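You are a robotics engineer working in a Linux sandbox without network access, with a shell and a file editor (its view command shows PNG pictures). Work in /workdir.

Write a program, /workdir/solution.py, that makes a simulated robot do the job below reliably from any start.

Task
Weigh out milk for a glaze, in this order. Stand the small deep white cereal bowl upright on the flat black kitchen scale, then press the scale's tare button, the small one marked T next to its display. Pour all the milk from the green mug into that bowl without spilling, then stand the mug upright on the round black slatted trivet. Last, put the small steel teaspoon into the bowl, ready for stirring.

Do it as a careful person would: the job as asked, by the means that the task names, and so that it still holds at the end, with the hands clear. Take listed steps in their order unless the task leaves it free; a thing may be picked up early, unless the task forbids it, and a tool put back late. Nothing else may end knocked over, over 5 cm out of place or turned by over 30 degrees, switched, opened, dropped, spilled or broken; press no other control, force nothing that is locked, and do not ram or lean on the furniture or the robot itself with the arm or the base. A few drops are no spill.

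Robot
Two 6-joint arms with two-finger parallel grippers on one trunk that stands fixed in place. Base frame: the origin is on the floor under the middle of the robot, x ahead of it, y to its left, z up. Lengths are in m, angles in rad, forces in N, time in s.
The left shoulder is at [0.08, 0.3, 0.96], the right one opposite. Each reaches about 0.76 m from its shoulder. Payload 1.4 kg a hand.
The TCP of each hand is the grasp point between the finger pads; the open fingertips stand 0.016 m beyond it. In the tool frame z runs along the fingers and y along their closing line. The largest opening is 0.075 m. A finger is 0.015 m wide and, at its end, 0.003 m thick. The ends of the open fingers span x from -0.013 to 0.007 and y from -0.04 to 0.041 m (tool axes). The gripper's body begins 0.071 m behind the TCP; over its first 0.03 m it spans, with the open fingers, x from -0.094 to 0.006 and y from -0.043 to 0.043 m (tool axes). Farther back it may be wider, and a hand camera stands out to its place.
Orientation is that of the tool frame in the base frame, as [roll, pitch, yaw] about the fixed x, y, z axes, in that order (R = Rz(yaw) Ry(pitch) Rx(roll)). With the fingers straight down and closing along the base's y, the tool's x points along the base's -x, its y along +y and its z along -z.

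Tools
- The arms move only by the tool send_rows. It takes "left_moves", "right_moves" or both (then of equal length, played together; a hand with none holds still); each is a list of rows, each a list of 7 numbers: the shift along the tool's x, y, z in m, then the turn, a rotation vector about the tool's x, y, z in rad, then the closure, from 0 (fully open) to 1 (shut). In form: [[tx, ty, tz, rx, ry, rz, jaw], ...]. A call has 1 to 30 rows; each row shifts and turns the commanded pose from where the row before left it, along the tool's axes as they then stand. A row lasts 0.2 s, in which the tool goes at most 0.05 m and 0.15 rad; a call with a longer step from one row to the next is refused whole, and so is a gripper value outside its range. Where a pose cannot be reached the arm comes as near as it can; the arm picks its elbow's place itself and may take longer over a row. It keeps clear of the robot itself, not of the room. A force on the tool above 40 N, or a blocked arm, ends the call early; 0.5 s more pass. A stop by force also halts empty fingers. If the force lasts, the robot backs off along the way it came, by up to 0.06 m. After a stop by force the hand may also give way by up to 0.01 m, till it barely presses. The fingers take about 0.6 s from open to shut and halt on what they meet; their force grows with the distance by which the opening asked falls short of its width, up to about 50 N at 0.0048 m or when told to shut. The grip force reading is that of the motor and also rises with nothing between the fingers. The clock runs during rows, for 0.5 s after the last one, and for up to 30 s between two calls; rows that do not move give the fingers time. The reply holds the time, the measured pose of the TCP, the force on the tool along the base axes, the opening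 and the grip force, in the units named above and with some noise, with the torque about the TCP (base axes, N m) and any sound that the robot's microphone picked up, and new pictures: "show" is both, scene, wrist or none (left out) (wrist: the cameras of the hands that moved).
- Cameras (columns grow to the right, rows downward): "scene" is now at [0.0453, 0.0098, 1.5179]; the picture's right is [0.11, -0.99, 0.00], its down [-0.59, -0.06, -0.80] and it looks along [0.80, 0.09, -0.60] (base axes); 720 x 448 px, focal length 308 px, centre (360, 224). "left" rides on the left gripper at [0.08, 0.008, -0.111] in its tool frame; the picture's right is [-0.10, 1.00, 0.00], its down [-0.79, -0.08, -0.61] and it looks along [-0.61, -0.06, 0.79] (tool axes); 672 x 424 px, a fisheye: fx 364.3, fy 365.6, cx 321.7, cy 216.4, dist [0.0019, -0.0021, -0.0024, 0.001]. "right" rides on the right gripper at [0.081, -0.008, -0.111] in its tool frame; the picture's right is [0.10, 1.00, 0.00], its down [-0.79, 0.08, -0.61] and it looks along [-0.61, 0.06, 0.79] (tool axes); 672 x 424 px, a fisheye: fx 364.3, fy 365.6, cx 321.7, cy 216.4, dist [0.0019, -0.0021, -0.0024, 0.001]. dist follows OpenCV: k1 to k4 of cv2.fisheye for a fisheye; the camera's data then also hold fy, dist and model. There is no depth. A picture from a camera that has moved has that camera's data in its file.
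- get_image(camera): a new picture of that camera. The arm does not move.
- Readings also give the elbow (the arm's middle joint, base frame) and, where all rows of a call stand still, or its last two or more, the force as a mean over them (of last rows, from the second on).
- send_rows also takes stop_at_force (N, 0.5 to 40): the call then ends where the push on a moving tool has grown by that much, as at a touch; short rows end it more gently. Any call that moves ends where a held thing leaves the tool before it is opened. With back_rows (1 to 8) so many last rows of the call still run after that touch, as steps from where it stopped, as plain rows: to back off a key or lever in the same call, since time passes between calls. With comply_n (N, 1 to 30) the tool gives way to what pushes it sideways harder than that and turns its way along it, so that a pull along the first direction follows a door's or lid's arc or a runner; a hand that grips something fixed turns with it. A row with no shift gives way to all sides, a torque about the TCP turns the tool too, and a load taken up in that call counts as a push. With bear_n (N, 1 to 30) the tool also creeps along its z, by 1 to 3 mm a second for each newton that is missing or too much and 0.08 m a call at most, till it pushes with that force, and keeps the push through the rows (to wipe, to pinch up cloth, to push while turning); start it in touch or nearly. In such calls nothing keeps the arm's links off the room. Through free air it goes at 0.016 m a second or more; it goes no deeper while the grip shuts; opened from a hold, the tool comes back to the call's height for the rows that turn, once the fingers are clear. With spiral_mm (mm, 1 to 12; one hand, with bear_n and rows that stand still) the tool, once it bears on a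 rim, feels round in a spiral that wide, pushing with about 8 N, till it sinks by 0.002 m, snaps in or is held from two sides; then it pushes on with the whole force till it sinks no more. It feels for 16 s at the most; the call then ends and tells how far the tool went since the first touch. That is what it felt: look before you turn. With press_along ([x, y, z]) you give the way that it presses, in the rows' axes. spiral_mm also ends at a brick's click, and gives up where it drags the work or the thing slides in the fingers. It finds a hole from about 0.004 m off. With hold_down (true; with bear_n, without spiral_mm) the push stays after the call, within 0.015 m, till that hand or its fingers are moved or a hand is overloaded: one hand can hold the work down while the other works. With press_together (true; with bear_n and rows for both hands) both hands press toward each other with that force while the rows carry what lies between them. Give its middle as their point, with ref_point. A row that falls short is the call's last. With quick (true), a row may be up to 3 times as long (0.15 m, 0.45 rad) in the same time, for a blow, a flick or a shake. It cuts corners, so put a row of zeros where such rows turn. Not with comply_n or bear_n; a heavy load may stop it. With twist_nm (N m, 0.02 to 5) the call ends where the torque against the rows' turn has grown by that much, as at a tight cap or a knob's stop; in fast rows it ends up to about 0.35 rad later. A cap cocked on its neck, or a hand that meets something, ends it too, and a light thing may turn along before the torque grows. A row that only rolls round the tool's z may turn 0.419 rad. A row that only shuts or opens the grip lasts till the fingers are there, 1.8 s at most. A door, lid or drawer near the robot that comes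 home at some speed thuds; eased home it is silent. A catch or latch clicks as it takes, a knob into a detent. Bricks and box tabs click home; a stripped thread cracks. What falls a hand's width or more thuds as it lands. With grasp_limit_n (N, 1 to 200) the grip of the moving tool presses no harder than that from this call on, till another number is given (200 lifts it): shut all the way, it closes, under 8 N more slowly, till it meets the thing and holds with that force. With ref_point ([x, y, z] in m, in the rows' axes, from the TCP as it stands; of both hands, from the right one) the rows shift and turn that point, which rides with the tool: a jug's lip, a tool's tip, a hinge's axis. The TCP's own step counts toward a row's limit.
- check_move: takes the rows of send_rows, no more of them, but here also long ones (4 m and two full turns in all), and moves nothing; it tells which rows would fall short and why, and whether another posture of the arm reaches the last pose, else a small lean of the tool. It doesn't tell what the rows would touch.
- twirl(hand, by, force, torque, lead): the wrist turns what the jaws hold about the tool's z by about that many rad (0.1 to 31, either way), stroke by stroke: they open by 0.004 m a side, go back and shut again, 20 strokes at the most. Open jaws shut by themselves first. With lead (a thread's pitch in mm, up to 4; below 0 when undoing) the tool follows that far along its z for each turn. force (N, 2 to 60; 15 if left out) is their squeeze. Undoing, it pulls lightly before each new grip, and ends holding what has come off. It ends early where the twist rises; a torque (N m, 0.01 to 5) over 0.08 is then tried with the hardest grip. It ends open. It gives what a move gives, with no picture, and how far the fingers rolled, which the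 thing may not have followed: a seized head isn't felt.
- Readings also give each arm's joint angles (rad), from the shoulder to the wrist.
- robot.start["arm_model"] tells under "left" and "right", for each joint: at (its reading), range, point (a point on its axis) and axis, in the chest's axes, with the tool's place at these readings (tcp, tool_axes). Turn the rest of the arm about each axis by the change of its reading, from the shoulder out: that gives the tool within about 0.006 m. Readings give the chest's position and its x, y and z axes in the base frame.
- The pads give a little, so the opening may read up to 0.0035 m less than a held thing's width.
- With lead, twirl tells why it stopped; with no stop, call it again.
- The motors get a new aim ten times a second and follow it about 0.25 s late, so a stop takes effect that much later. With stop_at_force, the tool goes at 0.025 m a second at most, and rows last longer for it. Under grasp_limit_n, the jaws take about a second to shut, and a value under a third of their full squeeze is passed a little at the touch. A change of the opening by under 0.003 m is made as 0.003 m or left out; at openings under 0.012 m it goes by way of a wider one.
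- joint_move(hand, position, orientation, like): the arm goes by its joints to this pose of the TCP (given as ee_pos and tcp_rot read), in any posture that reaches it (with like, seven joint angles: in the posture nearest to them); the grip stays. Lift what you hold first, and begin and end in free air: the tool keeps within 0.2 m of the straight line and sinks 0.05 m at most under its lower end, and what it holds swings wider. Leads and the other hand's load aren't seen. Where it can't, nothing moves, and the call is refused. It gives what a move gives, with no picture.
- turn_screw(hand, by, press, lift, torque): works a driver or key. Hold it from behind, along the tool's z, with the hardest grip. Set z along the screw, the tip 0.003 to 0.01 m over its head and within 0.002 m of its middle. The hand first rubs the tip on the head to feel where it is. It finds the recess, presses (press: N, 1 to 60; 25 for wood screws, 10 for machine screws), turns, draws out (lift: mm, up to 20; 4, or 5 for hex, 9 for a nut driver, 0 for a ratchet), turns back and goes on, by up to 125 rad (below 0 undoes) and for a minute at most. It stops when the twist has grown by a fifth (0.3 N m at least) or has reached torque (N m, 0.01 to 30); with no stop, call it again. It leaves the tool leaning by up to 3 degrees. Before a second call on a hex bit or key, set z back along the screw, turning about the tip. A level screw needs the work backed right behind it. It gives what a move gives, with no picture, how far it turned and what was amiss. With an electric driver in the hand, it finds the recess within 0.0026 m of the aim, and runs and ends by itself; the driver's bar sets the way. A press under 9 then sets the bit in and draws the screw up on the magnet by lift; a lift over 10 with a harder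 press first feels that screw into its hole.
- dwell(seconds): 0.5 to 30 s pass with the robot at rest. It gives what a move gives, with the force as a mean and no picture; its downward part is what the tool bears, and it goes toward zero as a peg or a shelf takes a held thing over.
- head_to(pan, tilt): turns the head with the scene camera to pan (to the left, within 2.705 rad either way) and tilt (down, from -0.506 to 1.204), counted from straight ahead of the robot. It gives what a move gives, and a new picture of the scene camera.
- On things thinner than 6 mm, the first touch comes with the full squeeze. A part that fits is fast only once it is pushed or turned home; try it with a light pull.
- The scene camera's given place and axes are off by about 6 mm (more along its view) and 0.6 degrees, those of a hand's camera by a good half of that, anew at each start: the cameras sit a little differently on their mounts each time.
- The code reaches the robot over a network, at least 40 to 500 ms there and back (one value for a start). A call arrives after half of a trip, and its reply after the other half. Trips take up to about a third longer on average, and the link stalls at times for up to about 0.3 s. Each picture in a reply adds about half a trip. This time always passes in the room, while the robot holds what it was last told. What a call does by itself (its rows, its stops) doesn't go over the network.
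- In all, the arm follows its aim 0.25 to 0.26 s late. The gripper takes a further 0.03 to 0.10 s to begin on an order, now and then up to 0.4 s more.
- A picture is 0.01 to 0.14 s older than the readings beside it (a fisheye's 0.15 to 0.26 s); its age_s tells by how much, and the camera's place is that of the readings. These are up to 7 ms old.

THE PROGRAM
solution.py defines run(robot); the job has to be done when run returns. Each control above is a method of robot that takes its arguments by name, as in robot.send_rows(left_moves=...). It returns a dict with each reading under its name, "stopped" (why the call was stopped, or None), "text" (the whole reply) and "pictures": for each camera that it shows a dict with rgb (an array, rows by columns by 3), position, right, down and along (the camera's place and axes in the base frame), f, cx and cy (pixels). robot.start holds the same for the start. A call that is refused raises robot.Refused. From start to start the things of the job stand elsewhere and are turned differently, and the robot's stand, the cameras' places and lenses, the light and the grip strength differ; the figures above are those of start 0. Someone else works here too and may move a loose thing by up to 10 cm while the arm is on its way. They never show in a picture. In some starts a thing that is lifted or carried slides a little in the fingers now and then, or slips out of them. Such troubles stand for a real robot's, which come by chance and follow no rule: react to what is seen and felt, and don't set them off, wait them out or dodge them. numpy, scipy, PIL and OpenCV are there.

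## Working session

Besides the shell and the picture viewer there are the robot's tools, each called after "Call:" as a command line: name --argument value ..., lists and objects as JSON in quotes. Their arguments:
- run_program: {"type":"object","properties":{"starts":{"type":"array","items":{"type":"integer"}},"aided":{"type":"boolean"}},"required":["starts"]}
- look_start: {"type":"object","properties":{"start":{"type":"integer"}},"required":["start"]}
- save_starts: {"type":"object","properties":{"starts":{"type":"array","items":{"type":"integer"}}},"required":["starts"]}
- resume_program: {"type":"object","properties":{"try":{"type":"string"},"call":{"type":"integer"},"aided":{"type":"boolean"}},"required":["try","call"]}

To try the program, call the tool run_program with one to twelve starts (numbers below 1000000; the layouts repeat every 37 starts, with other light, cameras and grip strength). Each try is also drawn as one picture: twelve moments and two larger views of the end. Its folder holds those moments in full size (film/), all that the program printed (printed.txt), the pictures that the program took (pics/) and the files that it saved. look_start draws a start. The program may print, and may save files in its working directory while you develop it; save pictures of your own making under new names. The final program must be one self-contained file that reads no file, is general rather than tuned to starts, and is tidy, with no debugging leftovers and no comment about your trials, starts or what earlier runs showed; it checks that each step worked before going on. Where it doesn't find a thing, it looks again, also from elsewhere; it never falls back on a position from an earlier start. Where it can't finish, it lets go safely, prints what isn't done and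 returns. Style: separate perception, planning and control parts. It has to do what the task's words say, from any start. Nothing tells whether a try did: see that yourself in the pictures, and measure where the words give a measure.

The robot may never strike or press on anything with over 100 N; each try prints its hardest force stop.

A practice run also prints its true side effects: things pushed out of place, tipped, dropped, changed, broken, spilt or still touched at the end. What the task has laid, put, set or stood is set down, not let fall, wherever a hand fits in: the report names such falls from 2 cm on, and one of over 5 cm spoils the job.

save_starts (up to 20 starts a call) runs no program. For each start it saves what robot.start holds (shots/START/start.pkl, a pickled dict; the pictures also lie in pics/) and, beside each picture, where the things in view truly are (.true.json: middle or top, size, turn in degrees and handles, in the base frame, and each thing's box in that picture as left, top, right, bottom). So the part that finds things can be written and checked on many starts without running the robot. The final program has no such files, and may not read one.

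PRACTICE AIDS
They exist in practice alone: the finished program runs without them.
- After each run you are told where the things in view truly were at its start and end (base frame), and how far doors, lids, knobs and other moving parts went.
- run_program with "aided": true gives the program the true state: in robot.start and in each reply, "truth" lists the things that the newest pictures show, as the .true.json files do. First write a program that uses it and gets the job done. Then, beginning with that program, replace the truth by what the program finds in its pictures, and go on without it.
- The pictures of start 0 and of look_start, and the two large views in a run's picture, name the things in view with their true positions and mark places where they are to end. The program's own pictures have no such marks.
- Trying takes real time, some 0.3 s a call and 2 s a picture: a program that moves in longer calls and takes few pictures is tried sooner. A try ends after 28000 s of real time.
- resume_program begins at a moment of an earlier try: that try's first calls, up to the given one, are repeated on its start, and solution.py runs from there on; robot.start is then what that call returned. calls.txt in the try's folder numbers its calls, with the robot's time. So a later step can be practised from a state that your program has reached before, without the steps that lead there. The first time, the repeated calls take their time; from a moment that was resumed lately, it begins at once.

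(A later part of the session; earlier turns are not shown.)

```bash
cd /workdir; cat src/d_plan.py
```

```text
# ======================================================================================
# Planning
# ======================================================================================

def hand_spheres(opening):
    """Spheres (x, y, z, radius in tool axes) that outline a hand."""
    finger = np.array([[-0.003, 0.002, 0.013, 0.004], [-0.001, 0.003, 0.0, 0.004], [-0.017, 0.003, 0.0, 0.004],
                       [-0.003, 0.007, -0.02, 0.007], [-0.028, 0.006, -0.02, 0.007],
                       [-0.008, 0.013, -0.052, 0.013], [-0.044, 0.012, -0.052, 0.013]]) + [0, opening / 2, 0, 0]
    body = [[x, y, -0.086, 0.015] for x in (-0.08, -0.044, -0.008) for y in (-0.035, 0.0, 0.035)]
    camera = [[0.088, -0.012, -0.12, 0.016], [0.088, 0.012, -0.12, 0.016], [0.05, 0, -0.117, 0.01]]
    wrist = [[-0.044, 0, z, 0.038] for z in (-0.13, -0.17, -0.2)]
    return np.vstack([finger, finger * [1, -1, 1, 1], body, camera, wrist])


def thing_spheres(name, pose, swell=0.0):
    """Spheres that outline a thing at a pose."""
    if name == "spoon":
        return np.column_stack([pose @ (SPOON * [1, 0, 1]), SPOON[:, 1] + swell])
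    rings = BOWL_WALL if name == "bowl" else [(MUG_R, z) for z in np.linspace(0, MUG_H, 9)]
    points = pose @ np.vstack([circle(radius, z, 16) for radius, z in rings])
    return np.column_stack([points, np.full(len(points), swell)])


def stood_off(pose, share=1.0):
    """The pose from which the fingers come in to a grasp, or that share of the way to it."""
    return pose.shifted(share * (0.012 * UP - 0.042 * pose.R[:, 2]))


class Planner:
    """Tells which poses one arm can take, how much room the hand has there, and how it gets there."""

    def __init__(self, side, belief):
        self.side, self.belief, self.kinematics = side, belief, belief.kinematics[side]

    def pose_at(self, q):
        read = self.kinematics.pose(q)
        return read.twisted(self.belief.hand_errors(self.side, q, read.R) @ self.belief.mean)

    def joints(self, pose):
        """The motor angles that truly put the hand at this pose, and the stretch that is left."""
        q, slack = self.kinematics.solve(pose)
        for _ in range(2 if slack > -0.04 else 0):
            error = self.belief.hand_errors(self.side, q, pose.R) @ self.belief.mean
            q, slack = self.kinematics.solve(pose.twisted(-error))
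        return q, slack

    def margin(self, pose):
        """About how far the pose lies inside the arm's range (m)."""
        q, slack = self.joints(pose)
        return min(slack, 0.15 * (self.kinematics.room(q) - 0.03))

    def pulled_in(self, pose, slack=0.003):
        """The pose, drawn level toward the shoulder as far as the arm's length asks."""
        for _ in range(4):
            missing = slack - self.joints(pose)[1]
            if missing < 1e-4:
                break
            pose = pose.shifted(-missing * heading(self.kinematics.bearing(pose @ self.kinematics.wrist)))
        return pose

    def clearance(self, pose, spheres, ignore=()):
        return float(np.min(self.belief.gaps(pose @ spheres[:, :3], ignore) - spheres[:, 3]))

    def route(self, start, goal, opening, level=False):
        """Poses by way of which the hand and its load get to the goal clear of everything: along
        straight lines where the load has to stay level, else by the joints."""
        spheres, load = hand_spheres(opening), self.belief.carried(self.side)
        if load:
            spheres = np.vstack([spheres, thing_spheres(load, self.belief.in_hand(load))])
        wanted = 0.018 if level else 0.03
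        ends = [(pose.p, self.clearance(pose, spheres) - 0.003) for pose in (start, goal)]

        def spare(a, b):
            qa, qb = self.joints(a)[0], self.joints(b)[0]
            poses = [a.toward(b, s) if level else self.pose_at(qa + s * (qb - qa)) for s in np.linspace(0, 1, 14)[1:]]
            return min(self.clearance(pose, spheres) - min(wanted, *(gap + 0.1 * norm(pose.p - p) for p, gap in ends))
                       for pose in poses)

        best = (-np.inf, None)
        lifts = (0.0, 0.02, 0.045, 0.07, 0.11) if level else (0.0, 0.04, 0.08, 0.13)
        for first, last in sorted(product(lifts, lifts), key=sum):
            stops = [self.pulled_in(pose.shifted(lift * UP)) for pose, lift in ((start, first), (goal, last)) if lift]
            stops.append(self.pulled_in(goal))
            best = max(best, (min(map(spare, [start] + stops, stops)), stops), key=lambda route: route[0])
            if best[0] >= 0:
                break
        return best[1]

    def parking(self):
        sign = self.kinematics.sign
        return tool_at(self.kinematics.base + [0.24, 0.1 * sign, 0.1], 0.3 * sign, rad(62))

    def viewpoint(self, target, pitch, swing=0.0, roll=0.0):
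        """A free pose near the one asked for, from which the hand's camera looks at the target."""
        bearing = self.kinematics.bearing(target)
        for share, distance, lower in product((1.0, 0.6, 0.0), np.arange(0.14, 0.3, 0.02), rad([0, 8, 16])):
            pose = tool_at(target, bearing + share * swing, pitch - lower, roll, point=(0, 0, distance))
            if self.margin(pose) > 0.015 and self.clearance(pose, hand_spheres(FULL_OPENING)) > 0.04:
                return pose
        raise Setback("there is no free place to look from")


def first_fitting(candidates, margin_of, wanted, what):
    """The first candidate with the margin that is wanted, else the one with the widest margin."""
    best = (0.0, None)
    for candidate in candidates:
        best = max(best, (margin_of(candidate), candidate), key=lambda pair: pair[0])
        if best[0] >= wanted:
            break
    if best[1] is None:
        raise Setback(f"there is no way to {what}")
    return best[1]


def plan_set_down(plan, name, spot):
    """The way that a held thing is to face when it is stood on a spot."""
    now, in_hand = plan.belief.thing(name), plan.belief.in_hand(name)
    kept = now.yaw + plan.kinematics.bearing(spot) - plan.kinematics.bearing(now.p)

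    def margin_of(yaw):
        pose = upright(spot, yaw) @ in_hand.inverse()
        return min(plan.margin(pose) + 0.01, plan.clearance(pose, hand_spheres(0.045)))

    return first_fitting(kept + rad(sorted(range(-90, 91, 6), key=abs)), margin_of, 0.018, f"set the {name} down")


# ---- the bowl and the scale

BOWL_OPENING = 0.036
FINGERTIP = np.array([0.0, 0.0, 0.0175])


def bowl_spot(belief):
    """The middle of the scale's plate, or a little nearer to the arms where that is far for them."""
    spot, shift = belief.thing("scale") @ [0, 0.008, SCALE_H], np.zeros(3)
    for side, easy_reach in (("right", 0.74), ("left", 0.68)):
        arm = belief.kinematics[side]
        shift -= max(arm.distance(spot + shift) - easy_reach, 0) * heading(arm.bearing(spot))
    return spot + shift * 0.03 / max(norm(shift), 0.03)


def rim_pinch(around, lean, flare=rad(18), depth=0.027, wall=0.004):
    """The pose, in the bowl's frame, that pinches its wall at an angle round it, leaning along the rim."""
    out = heading(around)
    down, along = -np.sin(flare) * out - np.cos(flare) * UP, np.sign(lean) * np.cross(UP, out)
    cos, sin = np.cos(lean), abs(np.sin(lean))
    x, z = sin * down - cos * along, cos * down + sin * along
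    R = np.column_stack([x, np.cross(z, x), z])
    chord = depth * sin / cos + 0.015 * cos
    radius = (BOWL_R + np.sqrt((BOWL_R - wall) ** 2 - (chord / 2) ** 2)) / 2
    corner = BOWL_H * UP + radius * out + depth * down + (depth * sin / cos - chord / 2) * along
    return Pose(corner - R @ [0.003, 0, 0.017], R)


def plan_bowl_grasp(plan, spot):
    """The most upright pinch, in the bowl's frame, with which the arm also reaches the spot."""
    bowl = plan.belief.thing("bowl")
    bearing = plan.kinematics.bearing(bowl.p)
    placed_at = upright(spot, bowl.yaw + plan.kinematics.bearing(spot) - bearing)
    choices = product((10, 20, 30, 37, 44, 50, 56, 62), (0, 20, 35, 50, 65, 80), (1, -1))
    grasps = (rim_pinch(bearing - bowl.yaw + np.pi + sign * rad(aside), sign * rad(lean)) for lean, aside, sign in choices)

    def margin_of(grasp):
        poses = bowl @ grasp, placed_at @ grasp, placed_at.shifted(0.02 * UP) @ grasp
        room = min(plan.clearance(pose, hand_spheres(BOWL_OPENING), ["bowl"]) for pose in poses[:2])
        return min(room - 0.005, *map(plan.margin, poses))

    return first_fitting(grasps, margin_of, 0.008, "carry the bowl to the scale")


def plan_press(plans):
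    """The side of the arm that is to press the tare button, and the pose, in the scale's frame, at
    which its shut fingers just touch it."""
    scale = plans[0].belief.thing("scale")
    button = scale @ BUTTON
    choices = product((54, 50, 46), plans, (0, 15, -15, 30, -30), (-80, 80))
    presses = ((plan, tool_at(button, plan.kinematics.bearing(button) + rad(swing), rad(pitch), rad(roll), FINGERTIP))
               for pitch, plan, swing, roll in choices)

    def margin_of(press):
        plan, pose = press
        room = plan.clearance(pose, hand_spheres(0.0), ["scale", "table"])
        return min(room, plan.margin(pose.shifted(0.015 * UP)) + 0.005)

    plan, pose = first_fitting(presses, margin_of, 0.016, "reach the tare button")
    return plan.side, scale.inverse() @ pose


# ---- the mug

HANDLE_OPENING = 0.045
HANDLE_PITCHES = rad([30, 27, 24, 35, 21])
PINCH_PITCHES = rad([22, 19, 16, 13])


def handle_grasp(pitch, skew=0.0):
    """The pose, in the mug's frame, that takes it by the handle."""
    return tool_at(np.array([0.064, 0, 0.09 - 0.046 * pitch]), np.pi + skew, pitch)


def body_pinch(bearing, pitch, depth):
    """The pose, in the mug's frame, that pinches its body. The mug is a little wider than the
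    fingers open, so their tips stop `depth` short of its axis."""
    return tool_at(0.089 * UP - depth * heading(bearing), bearing, pitch, point=(-0.011, 0, 0.017))


def room_at_mug(plan, pose, opening=FULL_OPENING):
    """The room that the hand has to take a pose at the mug, and to come in to it."""
    room = plan.margin(pose) + 0.003
    for stage in (pose, stood_off(pose)) if room > 0 else ():
        room = min(room, plan.clearance(stage, hand_spheres(opening), ["mug", "handle"]))
    return room


def plan_handle_grasp(plan, mug, pitches, skews=(0,)):
    """A grasp by the handle for the mug at this pose, or None."""
    if np.cos(mug.yaw - plan.kinematics.bearing(mug.p)) > -0.2:
        return None
    grasps = (handle_grasp(pitch, rad(skew)) for skew, pitch in product(skews, pitches))
    return next((grasp for grasp in grasps if room_at_mug(plan, mug @ grasp, HANDLE_OPENING) > 0.009), None)


def mug_places(plan):
    """Free places near the mug that lie amid the other things, and so on the table."""
    belief, mug = plan.belief, plan.belief.thing("mug")
    feet = [belief.thing(name) @ circle(radius, 0, 12) for name, radius in
            (("scale", SCALE_W / 2), ("trivet", TRIVET_R), ("mug", MUG_R), ("spoon", 0.015)) if name in belief.resting()]
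    hull = cv2.convexHull(np.vstack(feet)[:, :2].astype(np.float32))
    out = heading(plan.kinematics.bearing(mug.p))
    places = [mug.p - back * out + aside * np.cross(UP, out)
              for back, aside in product(np.arange(0, 0.16, 0.025), np.arange(-0.075, 0.08, 0.025))]

    def free(place):
        way = mug.p + np.linspace(0, 1, 9)[:, None] * (place - mug.p) + 0.012 * UP
        gaps = plan.belief.gaps(way, ["mug", "handle", "table"]) - MUG_R
        inside = cv2.pointPolygonTest(hull, place[:2].tolist(), True)
        return gaps.min() >= min(gaps[0] - 0.001, 0.012) and gaps[-1] > 0.012 and inside > MUG_R

    return [mug.p] + [place for place in places if norm(place - mug.p) > 0.001 and free(place)]


def plan_mug_turn(plan, pitches, depth):
    """The next pinch (in the mug's frame) and the pose to slide the mug to with it, on the shortest
    way to a mug whose handle can be taken. Angles are counted in steps from the handle."""
    mug, step, steps = plan.belief.thing("mug"), rad(10), np.arange(36)
    clear_of_handle = np.abs(wrap(steps * step)) < rad(85)
    handle = np.column_stack([MUG_HANDLE[1:-1], np.full(len(MUG_HANDLE) - 2, 0.007)])

    def room(place, k, pitch):
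        return room_at_mug(plan, upright(place, mug.yaw) @ body_pinch(k * step, pitch, depth))

    def handle_is_free(pose):
        return plan.clearance(pose, handle, ["mug", "handle", "table"]) > 0.004

    def effort_left(place):
        """For each turn of the mug, the number of pinches that it would still need at this place."""
        poses = [upright(place, mug.yaw + k * step) for k in steps]
        fits = np.array([plan_handle_grasp(plan, pose, pitches) is not None for pose in poses])
        effort = np.where(fits, 0.15 * sum(~np.roll(fits, shift) for shift in (-2, -1, 1, 2)), np.inf)
        facing = np.cos(mug.yaw + steps * step - plan.kinematics.bearing(place)) > 0.2
        pinches = [k for k in steps[facing & all(map(handle_is_free, poses))] if room(place, k, PINCH_PITCHES[0]) > 0.013]
        for _, a, b in product(range(3), pinches, pinches):
            effort = np.where(np.roll(clear_of_handle, a), np.minimum(effort, 1 + np.roll(effort, a - b)), effort)
        return effort

    def slides_freely(pinch, goal, least):
        poses = (mug.toward(goal, share) for share in np.linspace(1, 0, 9)[:-1])
        return all(room_at_mug(plan, pose @ pinch) > least and handle_is_free(pose) for pose in poses)

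    picks = [(a, pitch, min(room(mug.p, a, pitch), 0.014)) for a, pitch in product(steps[clear_of_handle], PINCH_PITCHES)]
    options = []
    for place in mug_places(plan):
        effort, way = effort_left(place), norm(place - mug.p)
        for (a, pitch, spare), k in product(picks, range(-14, 15)):
            if spare > 0.005 and np.isfinite(effort[k]) and (k or way):
                cost = effort[k] + 1.5 * way + 0.01 * abs(k) - 2 * pitch - 70 * spare
                options.append((cost, a, pitch, spare, k, place))
    for _, a, pitch, spare, k, place in sorted(options, key=lambda option: option[0]):
        pinch, goal = body_pinch(a * step, pitch, depth), upright(place, mug.yaw + k * step)
        if slides_freely(pinch, goal, spare - 0.002):
            return pinch, goal
    raise Setback("there is no way to turn the mug's handle toward the hand")


class Pour:
    """A way to tip the mug to the left over the bowl. The lip moves in over the rim as the mug
    tips, and stays as low as the room between mug and bowl allows."""

    TOP = rad(116)
    TILTS, BACK = rad([0, 20, 40, 70, 116]), [0.105, 0.07, 0.045, 0.035, 0.015]
    HEIGHTS = np.arange(0.02, 0.13, 0.004)

    def __init__(self, plan, in_hand):
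        self.plan, self.in_hand = plan, in_hand
        self.margin, self.short, self.lip, self.ways = -np.inf, 0.0, 0.0, (0.0, 0.0)
        for short in (0.0, 0.01, 0.02, 0.03):
            for lip in rad([-90, -80, -100, -70, -110, -60]):
                margins, ways = zip(*(self.best_way(tilt, short, lip) for tilt in (rad(45), self.TOP)))
                if min(margins) > self.margin + 0.001:
                    self.margin, self.short, self.lip, self.ways = min(margins), short, lip, ways
            if self.margin > 0.008:
                break

    def best_way(self, tilt, short, lip):
        """The margin of reach at one tilt, and the direction of pouring that gives it."""
        return max((min(self.plan.margin(self.pose_for(tilt, short, lip, way)), 0.015) - 0.002 * abs(way - np.pi / 2), way)
                   for way in rad(np.arange(45, 136, 15)))

    def pose_for(self, tilt, short, lip, way):
        bowl = self.plan.belief.thing("bowl")
        bearing = self.plan.kinematics.bearing(bowl.p)
        toward = heading(bearing + way)
        R = turn(np.cross(UP, toward) * tilt) @ turn(UP * (bearing + way - lip))
        at = bowl.p + BOWL_H * UP - np.interp(tilt, self.TILTS, self.BACK) * toward - short * heading(bearing)
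        pose = Pose(at - R @ (MUG_R * heading(lip) + MUG_H * UP), R) @ self.in_hand.inverse()
        spheres = np.vstack([hand_spheres(0.014), thing_spheres("mug", self.in_hand, 0.006)])
        points = pose @ spheres[:, :3] + self.HEIGHTS[:, None, None] * UP
        room = np.min(self.plan.belief.gaps(points, ["mug", "handle", "spoon"]) - spheres[:, 3], axis=1)
        return pose.shifted(np.interp(0.012, np.maximum.accumulate(room), self.HEIGHTS) * UP)

    def pose(self, tilt):
        """The hand's pose at a tilt, for the mug as it now sits in the fingers."""
        self.in_hand = self.plan.belief.in_hand("mug")
        return self.pose_for(tilt, self.short, self.lip, np.interp(tilt, [rad(45), self.TOP], self.ways))


def pouring_pitches(plan):
    """The pitches of the grasp by the handle with which the arm reaches over the bowl best."""
    margins = np.array([Pour(plan, handle_grasp(pitch).inverse()).margin for pitch in HANDLE_PITCHES])
    if margins.max() < -0.005:
        raise Setback("the bowl is out of reach for pouring")
    return HANDLE_PITCHES[margins >= min(0.005, margins.max() - 0.003)]


# ---- the spoon

SPOON_OPENING = 0.032
SPOON_RELEASE = 0.02
SPOON_HELD_AT = -0.018


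def plan_spoon_grasp(plan):
    """The pose, in the spoon's frame, that has the shut fingertips on the table under its arched handle."""
    spoon = plan.belief.thing("spoon")
    choices = sorted(product((20, 12, 28), range(-32, 33, 4), range(-24, 25, 4)),
                     key=lambda c: abs(c[0] - 20) + abs(c[1]) + 0.7 * abs(c[2]))
    turns = (turn(UP * rad(skew)) @ turn([rad(aside), 0, 0]) @ turn([0, -rad(lean), 0]) @ np.diag([1, -1, -1])
             for lean, aside, skew in choices)
    grasps = (Pose([SPOON_HELD_AT, 0, 0.009] - R @ [-0.002, 0, 0.006], R) for R in turns)

    def margin_of(grasp):
        room = plan.clearance(spoon @ grasp, hand_spheres(SPOON_OPENING), ["spoon", "table"])
        return min(room, plan.margin(spoon @ grasp), plan.margin((spoon @ grasp).shifted(0.02 * UP)) + 0.003)

    return first_fitting(grasps, margin_of, 0.006, "take the spoon")


def plan_spoon_rest(plan):
    """The hand's pose, in the bowl's frame, at which the held spoon lies as flat in the bowl as the fingers allow."""
    bowl, in_hand = plan.belief.thing("bowl"), plan.belief.in_hand("spoon")
    bearing, shaft = plan.kinematics.bearing(bowl.p), spread(SPOON * [1, 0, 1], 40, closed=False)
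    wall = bowl @ np.vstack([circle(radius - 0.002, z, 72) for radius, z in [*spread(BOWL_WALL[2:], 6, False), BOWL_WALL[-1]]])
    hand, options = hand_spheres(SPOON_RELEASE), []
    for swing, pitch, roll in product(range(-45, 46, 15), range(0, 56, 6), range(-105, 106, 5)):
        pose = tool_at(bowl.p + 0.013 * UP, bearing + rad(swing), rad(pitch), rad(roll), in_hand @ shaft[-1])
        along = (pose @ in_hand).R[:, 0]
        slope = np.arcsin(-along[2])
        for past in (0.02, 0.01, 0.0, -0.01) if rad(32) < slope < rad(60) else ():
            options.append((slope - 4 * past + 0.1 * abs(rad(swing)), pose.shifted(past * unit(along * [1, 1, 0]))))

    def off_wall(points):
        return np.linalg.norm(points[:, None] - wall, axis=-1).min(1) - 0.002

    def margin_of(pose):
        room = min(plan.margin(pose), plan.margin(pose.shifted(0.05 * UP)) + 0.01)
        for stage in (pose, pose.shifted(-0.015 * pose.R[:, 2])) if room > 0 else ():
            room = min(room, np.min(off_wall(stage @ hand[:, :3]) - hand[:, 3]), plan.clearance(stage, hand, ["bowl"]))
        return min(room, off_wall(pose @ in_hand @ shaft).min() + 0.003) if room > 0 else room

    poses = (pose for _, pose in sorted(options, key=lambda option: option[0]))
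    return bowl.inverse() @ first_fitting(poses, margin_of, 0.008, "lay the spoon into the bowl")
```

```bash
cd /workdir; cat src/e_ctl.py
```

```text
# ======================================================================================
# Control
# ======================================================================================

class Link:
    """The robot, with its newest readings and the sounds heard so far."""

    def __init__(self, robot):
        self.robot, self.reply, self.sounds = robot, robot.start, []

    def call(self, tool, **arguments):
        try:
            reply = getattr(self.robot, tool)(**arguments)
        except self.robot.Refused as refusal:
            raise Setback(f"{tool} was refused: {refusal}") from refusal
        self.sounds.append(reply.get("heard") or "")
        self.reply = {**self.reply, **reply}
        return self.reply


class Arm:
    """Moves one hand through true poses. The joints are soft and stick, so the command leads the
    aim by the friction, by the sag under a load, and by whatever else the readings show."""

    FRICTION = rad([0.15, 0.8, 0.65, 0.5, 0.33, 0.33])
    SOFTNESS = 1 / np.array([80, 80, 80, 10, 10, 10])
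    ROW_TIME = 0.2

    def __init__(self, side, link, belief):
        self.side, self.link, self.belief = side, link, belief
        self.plan = Planner(side, belief)
        self.kinematics = self.plan.kinematics
        self.closure, self.parked = 0.0, False
        self.weight, self.weight_at = 0.0, np.zeros(3)
        self.restart(read_pose(link.reply, side))

    def restart(self, command):
        self.command = command
        self.aim = self.kinematics.solve(command)[0]
        self.lead, self.bias = np.zeros(6), np.zeros(6)

    @property
    def opening(self):
        return self.link.reply[self.side + "_opening"]

    @property
    def pose(self):
        """Where the hand truly is."""
        return self.belief.hand(self.side)

    @property
    def aimed(self):
        """Where the hand is meant to be."""
        return self.plan.pose_at(self.aim)

    def sag(self, q):
        """How far the joints give for each newton that the hand carries."""
        lever = self.kinematics.pose(q).R @ self.weight_at
        return self.SOFTNESS * (self.kinematics.jacobian(q).T @ np.r_[np.cross(lever, -UP), -UP])

    def weigh(self):
        """The load on the hand, reckoned from how far the joints hang from their aim."""
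        sag = self.sag(self.aim)
        hang = read_joints(self.link.reply, self.side) - self.aim
        trust = sag / self.FRICTION ** 2
        return self.weight + (hang - self.bias) @ trust / (sag @ trust)

    def rows_through(self, path, weight=None):
        """Rows along a path of joint angles, over which the load made up for changes to `weight`."""
        rows = []
        weights = np.linspace(self.weight, self.weight if weight is None else weight, len(path) + 1)[1:]
        for q, self.weight in zip(path, weights):
            self.lead = np.clip(self.lead + 3 * (q - self.aim), -self.FRICTION, self.FRICTION)
            self.bias *= np.exp(-norm(q - self.aim) / 0.5)
            self.aim = q
            motors = q + self.lead + self.bias - self.weight * self.sag(q)
            motors[2] = max(motors[2], self.kinematics.straight + 0.1)
            motors = np.clip(motors, *(self.kinematics.limits + [0.01, -0.01]).T)
            origin, goal = self.command, self.kinematics.pose(motors)
            twist = origin.twist_to(goal)
            count = 1 + int(max(norm(twist[:3]) / 0.145, norm(twist[3:]) / 0.048))
            for k in range(1, count + 1):
                target = origin.toward(goal, k / count)
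                step = self.command.inverse() @ target
                rows.append([*step.p.tolist(), *turn_of(step.R).tolist(), self.closure])
                self.command = target
        return rows

    def send(self, rows, **options):
        try:
            for first in range(0, len(rows), 30):
                reply = self.link.call("send_rows", **{self.side + "_moves": rows[first:first + 30]}, **options)
                if reply["stopped"]:
                    raise Setback(f"the {self.side} hand was stopped: {reply['stopped']}")
        except Setback:
            self.restart(read_pose(self.link.reply, self.side))
            raise

    def follow(self, pose_at, speed, turn_rate, in_joints=False, weight=None):
        """Follow a path, given as a function of the share done, with a gentle start and end."""
        as_pose = self.kinematics.pose if in_joints else (lambda pose: pose)
        probes = [as_pose(pose_at(share)) for share in np.linspace(0, 1, 9)]
        twists = np.array([a.twist_to(b) for a, b in zip(probes, probes[1:])])
        seconds = max(np.linalg.norm(twists[:, 3:], axis=1).sum() / speed,
                      np.linalg.norm(twists[:, :3], axis=1).sum() / turn_rate,
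                      0.0 if weight is None else abs(weight - self.weight) / 2.5)
        count = int(np.ceil(seconds / self.ROW_TIME)) + 1
        pace = np.minimum(np.minimum(np.arange(count) + 0.7, np.arange(count)[::-1] + 0.7), 3.0)
        path = [pose_at(share) for share in np.cumsum(pace) / pace.sum()]
        if not in_joints:
            path = [self.plan.joints(self.plan.pulled_in(pose))[0] for pose in path]
        self.parked = False
        self.send(self.rows_through(path, weight))

    def line(self, goal, speed=0.07, turn_rate=0.4, weight=None):
        origin = self.aimed
        self.follow(lambda share: origin.toward(goal, share), speed, turn_rate, weight=weight)

    def travel(self, goal, speed=0.17):
        """Go to a pose by the joints, round whatever stands in the way."""
        for stop in self.plan.route(self.aimed, goal, self.opening):
            origin, target = self.aim, self.plan.joints(stop)[0]
            self.follow(lambda share: origin + share * (target - origin), speed, 3.3 * speed, in_joints=True)

    def carry(self, goal):
        """Go to a pose along straight lines, which keep the load level."""
        for stop in self.plan.route(self.aimed, goal, self.opening, level=True):
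            self.line(stop)

    def settle(self, goal, tolerance=0.002, tries=2):
        """Creep until the readings put the hand at the goal."""
        goal = self.plan.pulled_in(goal)
        for _ in range(tries):
            twist = self.pose.twist_to(goal)
            if norm(twist[3:]) < tolerance and norm(twist[:3]) < 10 * tolerance:
                break
            target = self.plan.joints(goal)[0]
            J = self.kinematics.jacobian(target) * np.array([0.15] * 3 + [1.0] * 3)[:, None]
            error = np.linalg.solve(J.T @ J + 0.015 ** 2 * np.eye(6), J.T @ np.r_[0.15 * twist[:3], twist[3:]])
            reverse = (error * self.lead < 0) & (np.abs(error) > 0.003)
            self.bias += np.clip(error - (target - self.aim), -0.03, 0.03)
            self.lead = np.where(reverse, -0.4 * self.lead, self.lead)
            self.send(self.rows_through([target]))

    def bear(self, weight, at=None):
        """Where the hand is, take up a load that acts at a point; below 0 the hand presses down."""
        if at is not None:
            self.weight_at = self.aimed.inverse() @ at
        self.line(self.aimed, weight=weight)

    def grip(self, opening, force=200):
        self.closure = float(np.clip(1 - opening / FULL_OPENING, 0, 1))
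        self.send([[0.0] * 6 + [self.closure]] * 2, grasp_limit_n=force)

    def park(self):
        """Go out of the way, and command that pose outright, so that rows again start from a known one."""
        if self.parked:
            return
        self.travel(self.plan.parking())
        pose = self.kinematics.pose(self.aim)
        self.link.call("joint_move", hand=self.side, position=pose.p.tolist(),
                       orientation=Rotation.from_matrix(pose.R).as_euler("xyz").tolist())
        self.restart(pose)
        self.parked = True
```

```bash
cd /workdir; cat src/f_job.py
```

```text
# ======================================================================================
# The job
# ======================================================================================

class Job:
    """The steps of the job. Each starts from what is seen and held, so it can be begun afresh."""

    TRIES = 6
    WORKPLACE = (0.42, 0.92, -0.55, 0.65)
    HEAD_POSES = ((0.05, 0.78), (0.35, 0.66), (-0.25, 0.66))
    OPENING = {"bowl": BOWL_OPENING, "mug": HANDLE_OPENING, "spoon": SPOON_OPENING}
    HELD_BETWEEN = {"bowl": (0.003, 0.018), "mug": (0.007, 0.02), "spoon": (0.0006, 0.016)}
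    ZERO_WIDTH = 0.535

    def __init__(self, robot):
        self.link = Link(robot)
        self.belief = Belief(self.link)
        self.left, self.right = self.arms = [Arm(side, self.link, self.belief) for side in SIDES]
        self.taken_from = {}
        self.pinch_depth = 0.009

    # ---- looking

    def snap(self, source):
        self.link.call("get_image", camera=source)
        return self.belief.take(source)

    def outlooks(self):
        """Pictures of the table from one place after another."""
        for pan, tilt in self.HEAD_POSES:
            self.link.call("head_to", pan=pan, tilt=tilt)
            yield self.belief.take("scene")
        self.link.call("head_to", pan=self.HEAD_POSES[0][0], tilt=self.HEAD_POSES[0][1])
        for arm in self.arms:
            if not self.belief.carried(arm.side):
                arm.travel(tool_at(arm.kinematics.base + [0.36, -0.13 * arm.kinematics.sign, 0.17], 0.0, rad(70)))
                yield self.snap(arm.side)
                arm.park()

    def survey(self, *needed):
        """Look over the table until the things that are needed have been seen. Whatever has been
        moved is searched for near its last place first."""
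        belief, seen = self.belief, set(self.belief.carrier)
        for picture in self.outlooks():
            supports = belief.update(picture)
            for name in (*OUTLINED, "spoon"):
                if name in seen or (supports.get(name) or 0) >= belief.SUPPORTED:
                    seen.add(name)
                elif name in needed or supports.get(name) is not None:
                    near = [region_round(belief.thing(name).p, 0.14)] if belief.knows(name) else []
                    if any(belief.locate(picture, name, region) for region in near + [self.WORKPLACE]):
                        seen.add(name)
            if seen.issuperset(needed):
                return
        raise Setback("cannot find the " + " and the ".join(sorted(set(needed) - seen)))

    def look(self, arm, *needed, fingers=False):
        """Correct the belief by a picture from the hand, and by one from the head if it holds something."""
        load = self.belief.carried(arm.side)
        if load:
            self.check_hold(arm)
            self.belief.loosen(load)
        picture = self.snap(arm.side)
        if fingers:
            self.belief.fit_fingers(picture)
        supports = [self.belief.update(picture)]
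        if load:
            supports.append(self.belief.update(self.snap("scene")))
        for name in needed:
            shown = [support[name] for support in supports if support[name] is not None]
            if shown and max(shown) < self.belief.SUPPORTED:
                raise Setback(f"the {name} is not where it was")
        return picture

    def view(self, arm, name, pitch, swing=0, roll=0, point=(0, 0, 0)):
        """Look at a point of a thing from close by (angles in degrees)."""
        arm.travel(arm.plan.viewpoint(self.belief.thing(name) @ point, rad(pitch), rad(swing), rad(roll)))
        return self.look(arm, name, fingers=True)

    def scale_shows_zero(self, arm):
        """Read the display with a free hand's camera, and take that hand away again."""
        for pitch, swing, roll in ((68, 0, 0), (50, -15, 60), (50, 15, -60)):
            width = display_width(self.belief, self.view(arm, "scale", pitch, swing, roll, DISPLAY_AT))
            if width is not None:
                arm.park()
                return width < self.ZERO_WIDTH
        raise Setback("cannot read the scale's display")

    def spoon_lies_in_bowl(self):
        arm = self.left
        shows = any(steel_in_bowl(self.belief, self.view(arm, "bowl", *outlook, point=(0, 0, 0.05))) > 0.008
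                    for outlook in ((50, -20, 70), (50, 20, -70)))
        arm.park()
        return shows

    def find_handle(self, arm):
        """Look at the mug from several sides until it is plain where its handle points."""
        votes = 0
        for count, outlook in enumerate(((45, 30, -75), (45, -30, 75), (55, 0, 0), (35, 50, -75), (35, -50, 75))):
            votes = votes + handle_votes(self.belief, self.view(arm, "mug", *outlook, point=(0, 0, 0.04)))
            if count and handle_yaw(votes) is not None:
                return self.belief.turn_to("mug", handle_yaw(votes))
        raise Setback("cannot see the mug's handle")

    def stands_on(self, name, base, within):
        offset = self.belief.thing(name).p - self.belief.thing(base).p
        return name not in self.belief.carrier and norm(offset[:2]) < within and offset[2] > 0.01

    # ---- handling

    def holds(self, arm):
        load = self.belief.carried(arm.side)
        return load is not None and self.HELD_BETWEEN[load][0] < arm.opening < self.HELD_BETWEEN[load][1]

    def check_hold(self, arm):
        if not self.holds(arm):
            raise Setback(f"the {self.belief.carried(arm.side)} is not in the fingers")

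    def reach_for(self, arm, name, grasp, opening):
        """Bring the open fingers round a thing, by a grasp that is given in the thing's frame."""
        def goal(share):
            return stood_off(self.belief.thing(name) @ grasp, share)

        arm.grip(opening)
        arm.travel(goal(1.0))
        arm.settle(goal(1.0), 0.004, 1)
        self.look(arm, name)
        arm.line(goal(0.22), speed=0.04)
        arm.settle(goal(0.22))
        self.look(arm, name)
        arm.line(goal(0.0), speed=0.015)
        arm.settle(goal(0.0), 0.0015)

    def lift(self, arm, name, weight):
        """Shut the fingers on a thing and raise it a little."""
        self.taken_from[name] = pose = self.belief.thing(name)
        arm.grip(0.0)
        self.belief.put(name, pose, arm.side)
        self.check_hold(arm)
        arm.bear(weight, at=pose.p + 0.04 * UP)
        arm.line(arm.aimed.shifted(0.03 * UP), speed=0.03)
        for _ in range(2 if weight else 0):
            arm.bear(arm.weigh())
        self.check_hold(arm)

    def set_down(self, arm, name, spot, *base):
        """Stand the held thing on a spot, which is given as a function of the belief."""
        self.look(arm, *base)
        yaw = plan_set_down(arm.plan, name, spot())

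        def goal(height):
            return upright(spot() + height * UP, yaw) @ self.belief.in_hand(name).inverse()

        arm.carry(goal(0.02))
        self.look(arm, *base)
        arm.line(goal(0.008), speed=0.03)
        arm.line(goal(-0.003), speed=0.015)
        self.let_go(arm, self.OPENING[name])
        self.withdraw(arm)

    def let_go(self, arm, opening):
        """Hand the load over to what lies under it, and open the fingers."""
        load = self.belief.carried(arm.side)
        if load:
            pose = self.belief.thing(load)
            self.belief.put(load, upright(np.r_[pose.p[:2], self.belief.height_under(pose.p)], pose.yaw))
        if arm.weight:
            arm.bear(0.0)
        arm.grip(opening)

    def withdraw(self, arm):
        arm.line(stood_off(arm.aimed), speed=0.04)
        arm.park()
        arm.grip(FULL_OPENING)

    def turn_mug(self, arm, pitches):
        """Pinch the mug's body and turn it on the table, with most of its weight taken off."""
        pinch, goal = plan_mug_turn(arm.plan, pitches, self.pinch_depth)
        self.reach_for(arm, "mug", pinch, FULL_OPENING)
        mug, hand = self.belief.thing("mug"), arm.aimed
        try:
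            arm.grip(0.066, force=40)
            if arm.opening < 0.0738:
                raise Setback("the pinch on the mug is too shallow")
            arm.bear(2.2, at=mug.p + 0.04 * UP)
            arm.follow(lambda share: mug.toward(goal, share) @ mug.inverse() @ hand, 0.035, 0.28)
        except Setback:
            self.pinch_depth = max(self.pinch_depth - 0.002, 0.003)
            raise
        self.belief.put("mug", goal)
        self.let_go(arm, FULL_OPENING)
        arm.line(stood_off(arm.aimed), speed=0.03)

    def take_mug(self, pitches):
        """Take the mug by its handle, after turning it as often as that asks."""
        arm = self.right
        for _ in range(6):
            self.find_handle(arm)
            mug = self.belief.thing("mug")
            grasp = plan_handle_grasp(arm.plan, mug, pitches, skews=sorted(range(-32, 33, 8), key=abs))
            if grasp:
                self.reach_for(arm, "mug", grasp, HANDLE_OPENING)
                for opening in (0.033, 0.027, 0.021, 0.015):
                    arm.grip(opening)
                if self.belief.locate(self.snap(arm.side), "mug", region_round(mug.p, 0.05)):
                    self.belief.turn_to("mug", azimuth(arm.pose.p - self.belief.thing("mug").p))
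                return self.lift(arm, "mug", 3.5)
            self.turn_mug(arm, pitches)
        raise Setback("the mug's handle does not come round")

    # ---- the steps

    def stand_bowl(self):
        arm = self.left
        if not self.holds(arm):
            self.survey(*OUTLINED, "spoon")
            if self.stands_on("bowl", "scale", 0.045):
                return
            self.view(arm, "scale", 60)
            self.view(arm, "bowl", 65, -15, -50)
            self.reach_for(arm, "bowl", plan_bowl_grasp(arm.plan, bowl_spot(self.belief)), BOWL_OPENING)
            self.lift(arm, "bowl", 3.0)
        self.set_down(arm, "bowl", lambda: bowl_spot(self.belief), "scale")
        self.survey("bowl", "scale")
        if not self.stands_on("bowl", "scale", 0.045):
            raise Setback("the bowl does not stand on the scale")

    def press_tare(self):
        side, press = plan_press([arm.plan for arm in self.arms])
        arm = self.arms[SIDES.index(side)]

        def above(height):
            return (self.belief.thing("scale") @ press).shifted(height * UP)

        self.view(arm, "scale", 55, 0, -60, DISPLAY_AT)
        arm.grip(0.0)
        arm.travel(stood_off(above(0.01), 0.7))
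        self.look(arm, "scale")
        arm.line(above(0.012), speed=0.03)
        arm.settle(above(0.012))
        self.look(arm, "scale")
        arm.settle(above(0.01))
        self.link.sounds.clear()
        arm.line(above(-0.003), speed=0.02)
        for force in (1.5, 3.0, 4.5):
            if not any("click" in sound for sound in self.link.sounds):
                arm.bear(-force, at=arm.aimed @ FINGERTIP)
        arm.line(stood_off(above(0.003)), speed=0.03, weight=0.0)
        if not self.scale_shows_zero(arm):
            raise Setback("the scale does not show zero")
        arm.grip(FULL_OPENING)

    def pour_milk(self):
        arm = self.right
        if not self.holds(arm):
            self.survey("bowl", "mug")
            self.take_mug(pouring_pitches(arm.plan))
        self.look(arm, "bowl")
        pour, beside = Pour(arm.plan, self.belief.in_hand("mug")), arm.aimed
        arm.carry(pour.pose(0.0))
        for tilt in (0, 22, 40):
            arm.line(pour.pose(rad(tilt)), speed=0.04, turn_rate=0.25, weight=arm.weigh())
            if tilt != 22:
                self.look(arm, "bowl")
        for tilt in np.linspace(rad(40), Pour.TOP, 10)[1:]:
            arm.line(pour.pose(tilt), speed=0.04, turn_rate=0.12, weight=arm.weigh())
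        for tilt in (Pour.TOP - rad(8), Pour.TOP) * 2:
            self.link.call("dwell", seconds=1.0)
            arm.line(pour.pose(tilt), turn_rate=0.7)
        self.link.call("dwell", seconds=2.0)
        self.look(arm)
        emptied = self.belief.thing("mug").tilt > rad(105)
        for tilt in (90, 65, 40, 20, 0):
            arm.line(pour.pose(rad(tilt)), speed=0.06)
        arm.carry(beside)
        if self.scale_shows_zero(self.left) or not emptied:
            raise Setback("the milk has not all gone into the bowl")

    def stand_mug(self):
        arm = self.right
        if not self.holds(arm):
            self.survey("mug", "trivet")
            if self.stands_on("mug", "trivet", 0.04):
                return
            self.take_mug(HANDLE_PITCHES)
        self.set_down(arm, "mug", lambda: self.belief.thing("trivet") @ (TRIVET_H * UP), "trivet")
        self.survey("mug", "trivet")
        if not self.stands_on("mug", "trivet", 0.04):
            raise Setback("the mug does not stand on the trivet")

    def take_spoon(self):
        arm = self.left
        self.survey("spoon", "bowl")
        grasp, spoon = plan_spoon_grasp(arm.plan), self.belief.thing("spoon")
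        arm.travel(spoon @ grasp.shifted([0.04, 0, 0.045]))
        if not self.belief.locate(self.look(arm, fingers=True), "spoon", region_round(spoon.p, 0.075)):
            raise Setback("the spoon is not where it was")
        goal = self.belief.thing("spoon") @ plan_spoon_grasp(arm.plan)

        def on_table(opening, height=0.0):
            return goal.shifted((abs(goal.R[2, 1]) * opening / 2 + height) * UP)

        arm.grip(SPOON_OPENING)
        arm.line(on_table(SPOON_OPENING, 0.014), speed=0.05)
        arm.settle(on_table(SPOON_OPENING, 0.014))
        arm.line(on_table(SPOON_OPENING, -0.003), speed=0.02)
        arm.bear(-2.0, at=goal.p)
        for opening in (0.022, 0.014):
            arm.grip(opening)
            arm.line(on_table(opening - 0.006, -0.003), speed=0.02)
        self.lift(arm, "spoon", 0.0)

    def lay_spoon(self):
        arm = self.left
        if not self.holds(arm):
            if "spoon" in self.taken_from and self.spoon_lies_in_bowl():
                return
            self.take_spoon()
        rest = plan_spoon_rest(arm.plan)

        def above(height):
            return (self.belief.thing("bowl") @ rest).shifted(height * UP)

        arm.travel(above(0.075), speed=0.1)
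        self.look(arm, "bowl")
        arm.line(above(0.028), speed=0.04)
        arm.settle(above(0.028), 0.003)
        self.look(arm, "bowl")
        arm.line(above(0.0), speed=0.02)
        self.let_go(arm, SPOON_RELEASE)
        self.belief.forget("spoon")
        arm.line(arm.aimed.shifted(-0.04 * arm.aimed.R[:, 2]), speed=0.02)
        if not self.spoon_lies_in_bowl():
            raise Setback("the spoon does not lie in the bowl")

    # ---- going through with it

    def recover(self):
        """Take empty hands out of the way, and see how things now stand."""
        for arm in self.arms:
            load = self.belief.carried(arm.side)
            if self.holds(arm):
                arm.line(arm.aimed.shifted(0.01 * UP), speed=0.03)
            elif not arm.parked:
                arm.weight = 0.0
                self.let_go(arm, self.OPENING[load] if load else FULL_OPENING if arm.opening > 0.055 else arm.opening)
                self.withdraw(arm)
        self.survey()

    def attempt(self, step):
        """Try a step until it has worked; returns whether it has."""
        for count in range(self.TRIES):
            try:
                if count:
                    self.recover()
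                step()
                return True
            except Setback as setback:
                print(f"Setback: {setback}.")
        return False

    def give_up(self):
        """Put what is held back where it was taken from, and take the hands away."""
        for arm in self.arms:
            if self.holds(arm):
                load = self.belief.carried(arm.side)
                self.set_down(arm, load, lambda: self.taken_from[load].p)

    def begin(self):
        for arm in self.arms:
            arm.park()

    def do(self):
        steps = [("move the arms out of view", self.begin),
                 ("stand the bowl on the scale", self.stand_bowl),
                 ("press tare", self.press_tare),
                 ("pour the milk into the bowl", self.pour_milk),
                 ("stand the mug on the trivet", self.stand_mug),
                 ("put the teaspoon into the bowl", self.lay_spoon)]
        while steps and self.attempt(steps[0][1]):
            steps.pop(0)
        if steps:
            self.attempt(self.give_up)
            self.attempt(self.recover)
            print("Not done: " + "; ".join(name for name, _ in steps) + ".")


def run(robot):
    Job(robot).do()
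```

```bash
cd /workdir; cat dev/hooks.py; cat dev/calls.py
```

```text
# ---------------- development hooks ----------------
import pickle, time, functools, traceback, os
NM={'scale':'kitchen scale','bowl':'cereal bowl','mug':'mug','trivet':'trivet','spoon':'teaspoon'}
def tpose(t):
    a=rad(t['yaw']); c=np.array([*t['centre'][:2],t['foot_top_z'][0]])
    return upright(c-(0.019*heading(a) if t['name']=='mug' else 0),a)
def mm(v): return (np.asarray(v)*1000).round(1).tolist()
def dg(v): return np.degrees(v).round(1).tolist()
def pack(r):
    r=dict(r); r['pictures']={c:{**p,'rgb':cv2.imencode('.png',p['rgb'])[1]} for c,p in r.get('pictures',{}).items()}; return r
class Rec:
    def __init__(s,robot,base=0): s._r=robot; s.base=base; s.start=robot.start; s.Refused=robot.Refused; s.log=[('start',{},pack(robot.start))]; s.truth={t['name']:t for t in robot.start.get('truth') or []}; s.fresh=s.truth; s.t=0
    @property
    def n(s): return s.base+len(s.log)-1
    def __getattr__(s,n):
        def f(**k):
            try: r=getattr(s._r,n)(**k)
            except s.Refused as e:
                s.log.append(('refused',k,{'text':str(e)})); raise
            s.log.append((n,k,pack(r))); s.fresh={t['name']:t for t in r.get('truth') or []}; s.truth.update(s.fresh); s.t=r.get('t',s.t)
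            for l in r['text'].split('\n'):
                if not l.startswith(('t:','left_','right_','chest','head','left joints','right joints')) and n not in('get_image','head_to'): print(f'      #{s.n}>',l[:160])
            return r
        return f
    def save(s): pickle.dump(s.log,open('log.pkl','wb'))
REC=None; DEPTH=[0]; OVER=True
def say(*a): print(f'[{REC.n:3d} {REC.t:5.0f}]'+' '*DEPTH[0],*a)
def show(v):
    if isinstance(v,Arm): return v.side
    if isinstance(v,Pose): return f'{mm(v.p)}'
    if callable(v): return 'f'
    if isinstance(v,np.ndarray): return str(v.round(3).tolist())
    return str(v)
def trace(cls,name,after=None):
    f=getattr(cls,name)
    @functools.wraps(f)
    def g(self,*a,**k):
        say(name,*map(show,a)); DEPTH[0]+=1
        try:
            r=f(self,*a,**k)
            if after: say('->',after(self,r,*a))
            return r
        finally: DEPTH[0]-=1
    setattr(cls,name,g)
def errs(B):
    o=[]
    for n in NM:
        t=REC.fresh.get(NM[n])
        if B.knows(n) and t:
            P=B.thing(n)
            if n in B.carrier:
                c=P@{'bowl':[0,0,.034],'mug':[.019,0,.0475],'spoon':[0,0,.007]}[n]; o.append(f'{n}* {mm(c-t["centre"])} tilt {dg(P.tilt)}')
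            else:
                T=tpose(t); o.append(f'{n} {mm((P.p-T.p)[:2])}'+(f' {dg(wrap(P.yaw-T.yaw))}' if n in('scale','mug','spoon') else ''))
    return ' '.join(o)
def overlay(B,pic):
    if not OVER: return
    im=B.link.reply['pictures'][pic.source]['rgb'][...,::-1].copy(); im[pic.free<.5]=im[pic.free<.5]//4*3
    pts=[]
    for n in OUTLINED:
        if B.knows(n): pts+=[o.seen(pic.camera,P)[0] for o,P in B.curves(pic,n)]
    if B.knows('spoon'): pts.append(pic.camera.project(B.thing('spoon')@(SPOON*[1,0,1])))
    if B.knows('mug'): pts.append(pic.camera.project(B.thing('mug')@MUG_HANDLE))
    if pic.source!='scene': pts+=[o.seen(pic.camera,P)[0][::2] for o,P in B.curves(pic,'fingers')]
    for u in np.vstack(pts) if pts else []: cv2.circle(im,tuple(np.round(np.clip(u,-1e4,1e4)).astype(int).tolist()),1,(0,0,255),-1)
    cv2.putText(im,f'{REC.n} {pic.source}',(5,18),0,.6,(255,255,0),2)
    cv2.imwrite(f'ov_{REC.n:03d}.jpg',im,[1,90])
_update=Belief.update
def update(self,pic):
    h=self.hand(pic.source) if pic.source!='scene' else None
    s=_update(self,pic); overlay(self,pic)
    say(pic.source,{k:round(float(v),2) for k,v in s.items() if v is not None},*(['hand',mm(self.hand(pic.source).p-h.p),dg(norm(h.twist_to(self.hand(pic.source))[:3]))] if h else []),'|',errs(self))
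    return s
Belief.update=update
_locate=Belief.locate
def locate(self,pic,name,region):
    r=_locate(self,pic,name,region); overlay(self,pic)
    x=''
    if r: P=self.thing(name); x=f'{mm(P.p)} {dg(P.yaw)} '+('%.2f'%(spoon_scores(self,pic,P.p[None],np.array([P.yaw]))[0] if name=='spoon' else self.support(pic,name)))
    say('locate',name,r,x,'|',errs(self) if r else ''); return r
Belief.locate=locate
def spy(name,fmt):
    f=globals()[name]
    def g(*a,**k):
        t0=time.process_time(); r=f(*a,**k); x=fmt(r,*a)
        if x is not None: say(name,x,'(%.1fs)'%(time.process_time()-t0))
        return r
    globals()[name]=g
pit=lambda P:dg(np.arcsin(-P.R[2,2]))
spy('steel_in_bowl',lambda r,*a:str(r))
spy('display_width',lambda r,*a:str(r))
spy('handle_yaw',lambda r,v:f'{r and dg(r)} max {v.max():.1f} at {dg(HANDLE_YAWS[np.argmax(v)])}')
spy('plan_bowl_grasp',lambda r,*a:f'pitch {pit(r)}')
spy('plan_press',lambda r,*a:f'{r[0]} pitch {pit(r[1])}')
spy('plan_mug_turn',lambda r,p,*a:f'pitch {pit(r[0])} turn {dg(wrap(r[1].yaw-p.belief.thing("mug").yaw))} move {mm(r[1].p-p.belief.thing("mug").p)}')
spy('pouring_pitches',lambda r,*a:dg(r))
spy('plan_spoon_grasp',lambda r,*a:f'pitch {pit(r)}')
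spy('plan_spoon_rest',lambda r,p:f'pitch {pit(r)} slope {dg(np.arcsin(-(r@p.belief.in_hand("spoon")).R[2,0]))}')
for n in ['survey','view','find_handle','set_down','withdraw','turn_mug','take_mug','take_spoon','recover','give_up']: trace(Job,n)
trace(Job,'reach_for',lambda s,r,arm,name,grasp,o:f'pitch {pit(grasp)} off {mm((s.belief.thing(name)@grasp).inverse()@arm.pose.p)} {dg(norm(arm.pose.twist_to(s.belief.thing(name)@grasp)[:3]))}')
trace(Job,'lift',lambda s,r,arm,*a:f'opening {mm(arm.opening)} weight {arm.weight:.1f}')
_follow=Arm.follow
def follow(self,*a,**k):
    _follow(self,*a,**k); e=self.aimed.twist_to(self.pose)
    if norm(e[3:])>.008: say('lag',self.side,mm(e[3:]),dg(read_joints(self.link.reply,self.side)-self.aim),'lead',dg(self.lead+self.bias))
Arm.follow=follow
_grip=Arm.grip
def grip(self,o,force=200):
    _grip(self,o,force)
    if o<.07 and abs(self.opening-o)>.002: say('grip',mm(o),'->',mm(self.opening))
Arm.grip=grip
STEPS=['begin','stand_bowl','press_tare','pour_milk','stand_mug','lay_spoon']
for n in STEPS:
    def mk(n):
        f=getattr(Job,n)
        def g(self):
            B=self.belief
            st=dict(mean=B.mean,cov=B.cov,anchor={k:(v.p,v.R) for k,v in B.anchor.items()},carrier=B.carrier,last=B.last_joints,reply={k:v for k,v in self.link.reply.items() if k!='pictures'},
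                job={k:v for k,v in self.__dict__.items() if isinstance(v,(int,float,bool,str))},taken={k:(v.p,v.R) for k,v in self.taken_from.items()},
                arms=[{k:((v.p,v.R) if isinstance(v,Pose) else v) for k,v in a.__dict__.items() if k not in('link','belief','plan','kinematics')} for a in self.arms])
            pickle.dump(st,open(f'ck_{REC.n:03d}_{n}.pkl','wb')); say('=====',n)
            return f(self)
        setattr(Job,n,g)
    mk(n)
RESUME=None; UNTIL=None
#CONFIG
class Until(Exception): pass
def run(robot):
    global REC
    t0=time.process_time()
    if RESUME:
        st=pickle.load(open(RESUME,'rb')); nm=os.path.basename(RESUME)[:-4].split('_',2); REC=Rec(robot,int(nm[1])); REC.start={**st['reply'],**robot.start}
        job=Job(REC); B=job.belief; B.mean,B.cov,B.carrier,B.last_joints=st['mean'],st['cov'],st['carrier'],st['last']; B.anchor={k:Pose(*v) for k,v in st['anchor'].items()}
        job.__dict__.update(st['job']); job.taken_from={k:Pose(*v) for k,v in st['taken'].items()}
        for a,d in zip(job.arms,st['arms']): a.__dict__.update({k:(Pose(*v) if k=='command' else v) for k,v in d.items()})
        for n in STEPS[:STEPS.index(nm[2])]: setattr(job,n,lambda:None)
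    else:
        REC=Rec(robot); job=Job(REC)
    if UNTIL:
        for n in STEPS[STEPS.index(UNTIL)+1:]: setattr(job,n,lambda:None)
    try: job.do()
    except Exception: print(traceback.format_exc())
    finally: REC.save()
    say('cpu %.0f'%(time.process_time()-t0))
from harn import *
import sys,glob
L=pickle.load(open(glob.glob(f'/workdir/runs/{sys.argv[1]}*')[0]+'/log.pkl','rb')); side=sys.argv[2]; name=NM[sys.argv[3]]; off=int(sys.argv[6]) if len(sys.argv)>6 else 0
for i in range(int(sys.argv[4]),int(sys.argv[5])+1):
    n,k,r=L[i-off]
    s={t['name']:t for t in r.get('truth') or []}.get(name); s=s and (s['centre'],s['yaw'],s['foot_top_z'])
    if 't' in r: print(i,n,len(k.get(side+'_moves',[])),r['t'],mm(r[side+'_ee_pos']),dg(r[side+'_tcp_rot']),r[side+'_wrist_force'],mm(r[side+'_opening']),r[side+'_finger_force'],r.get('heard') or '',s)
    else: print(i,n,s)
```

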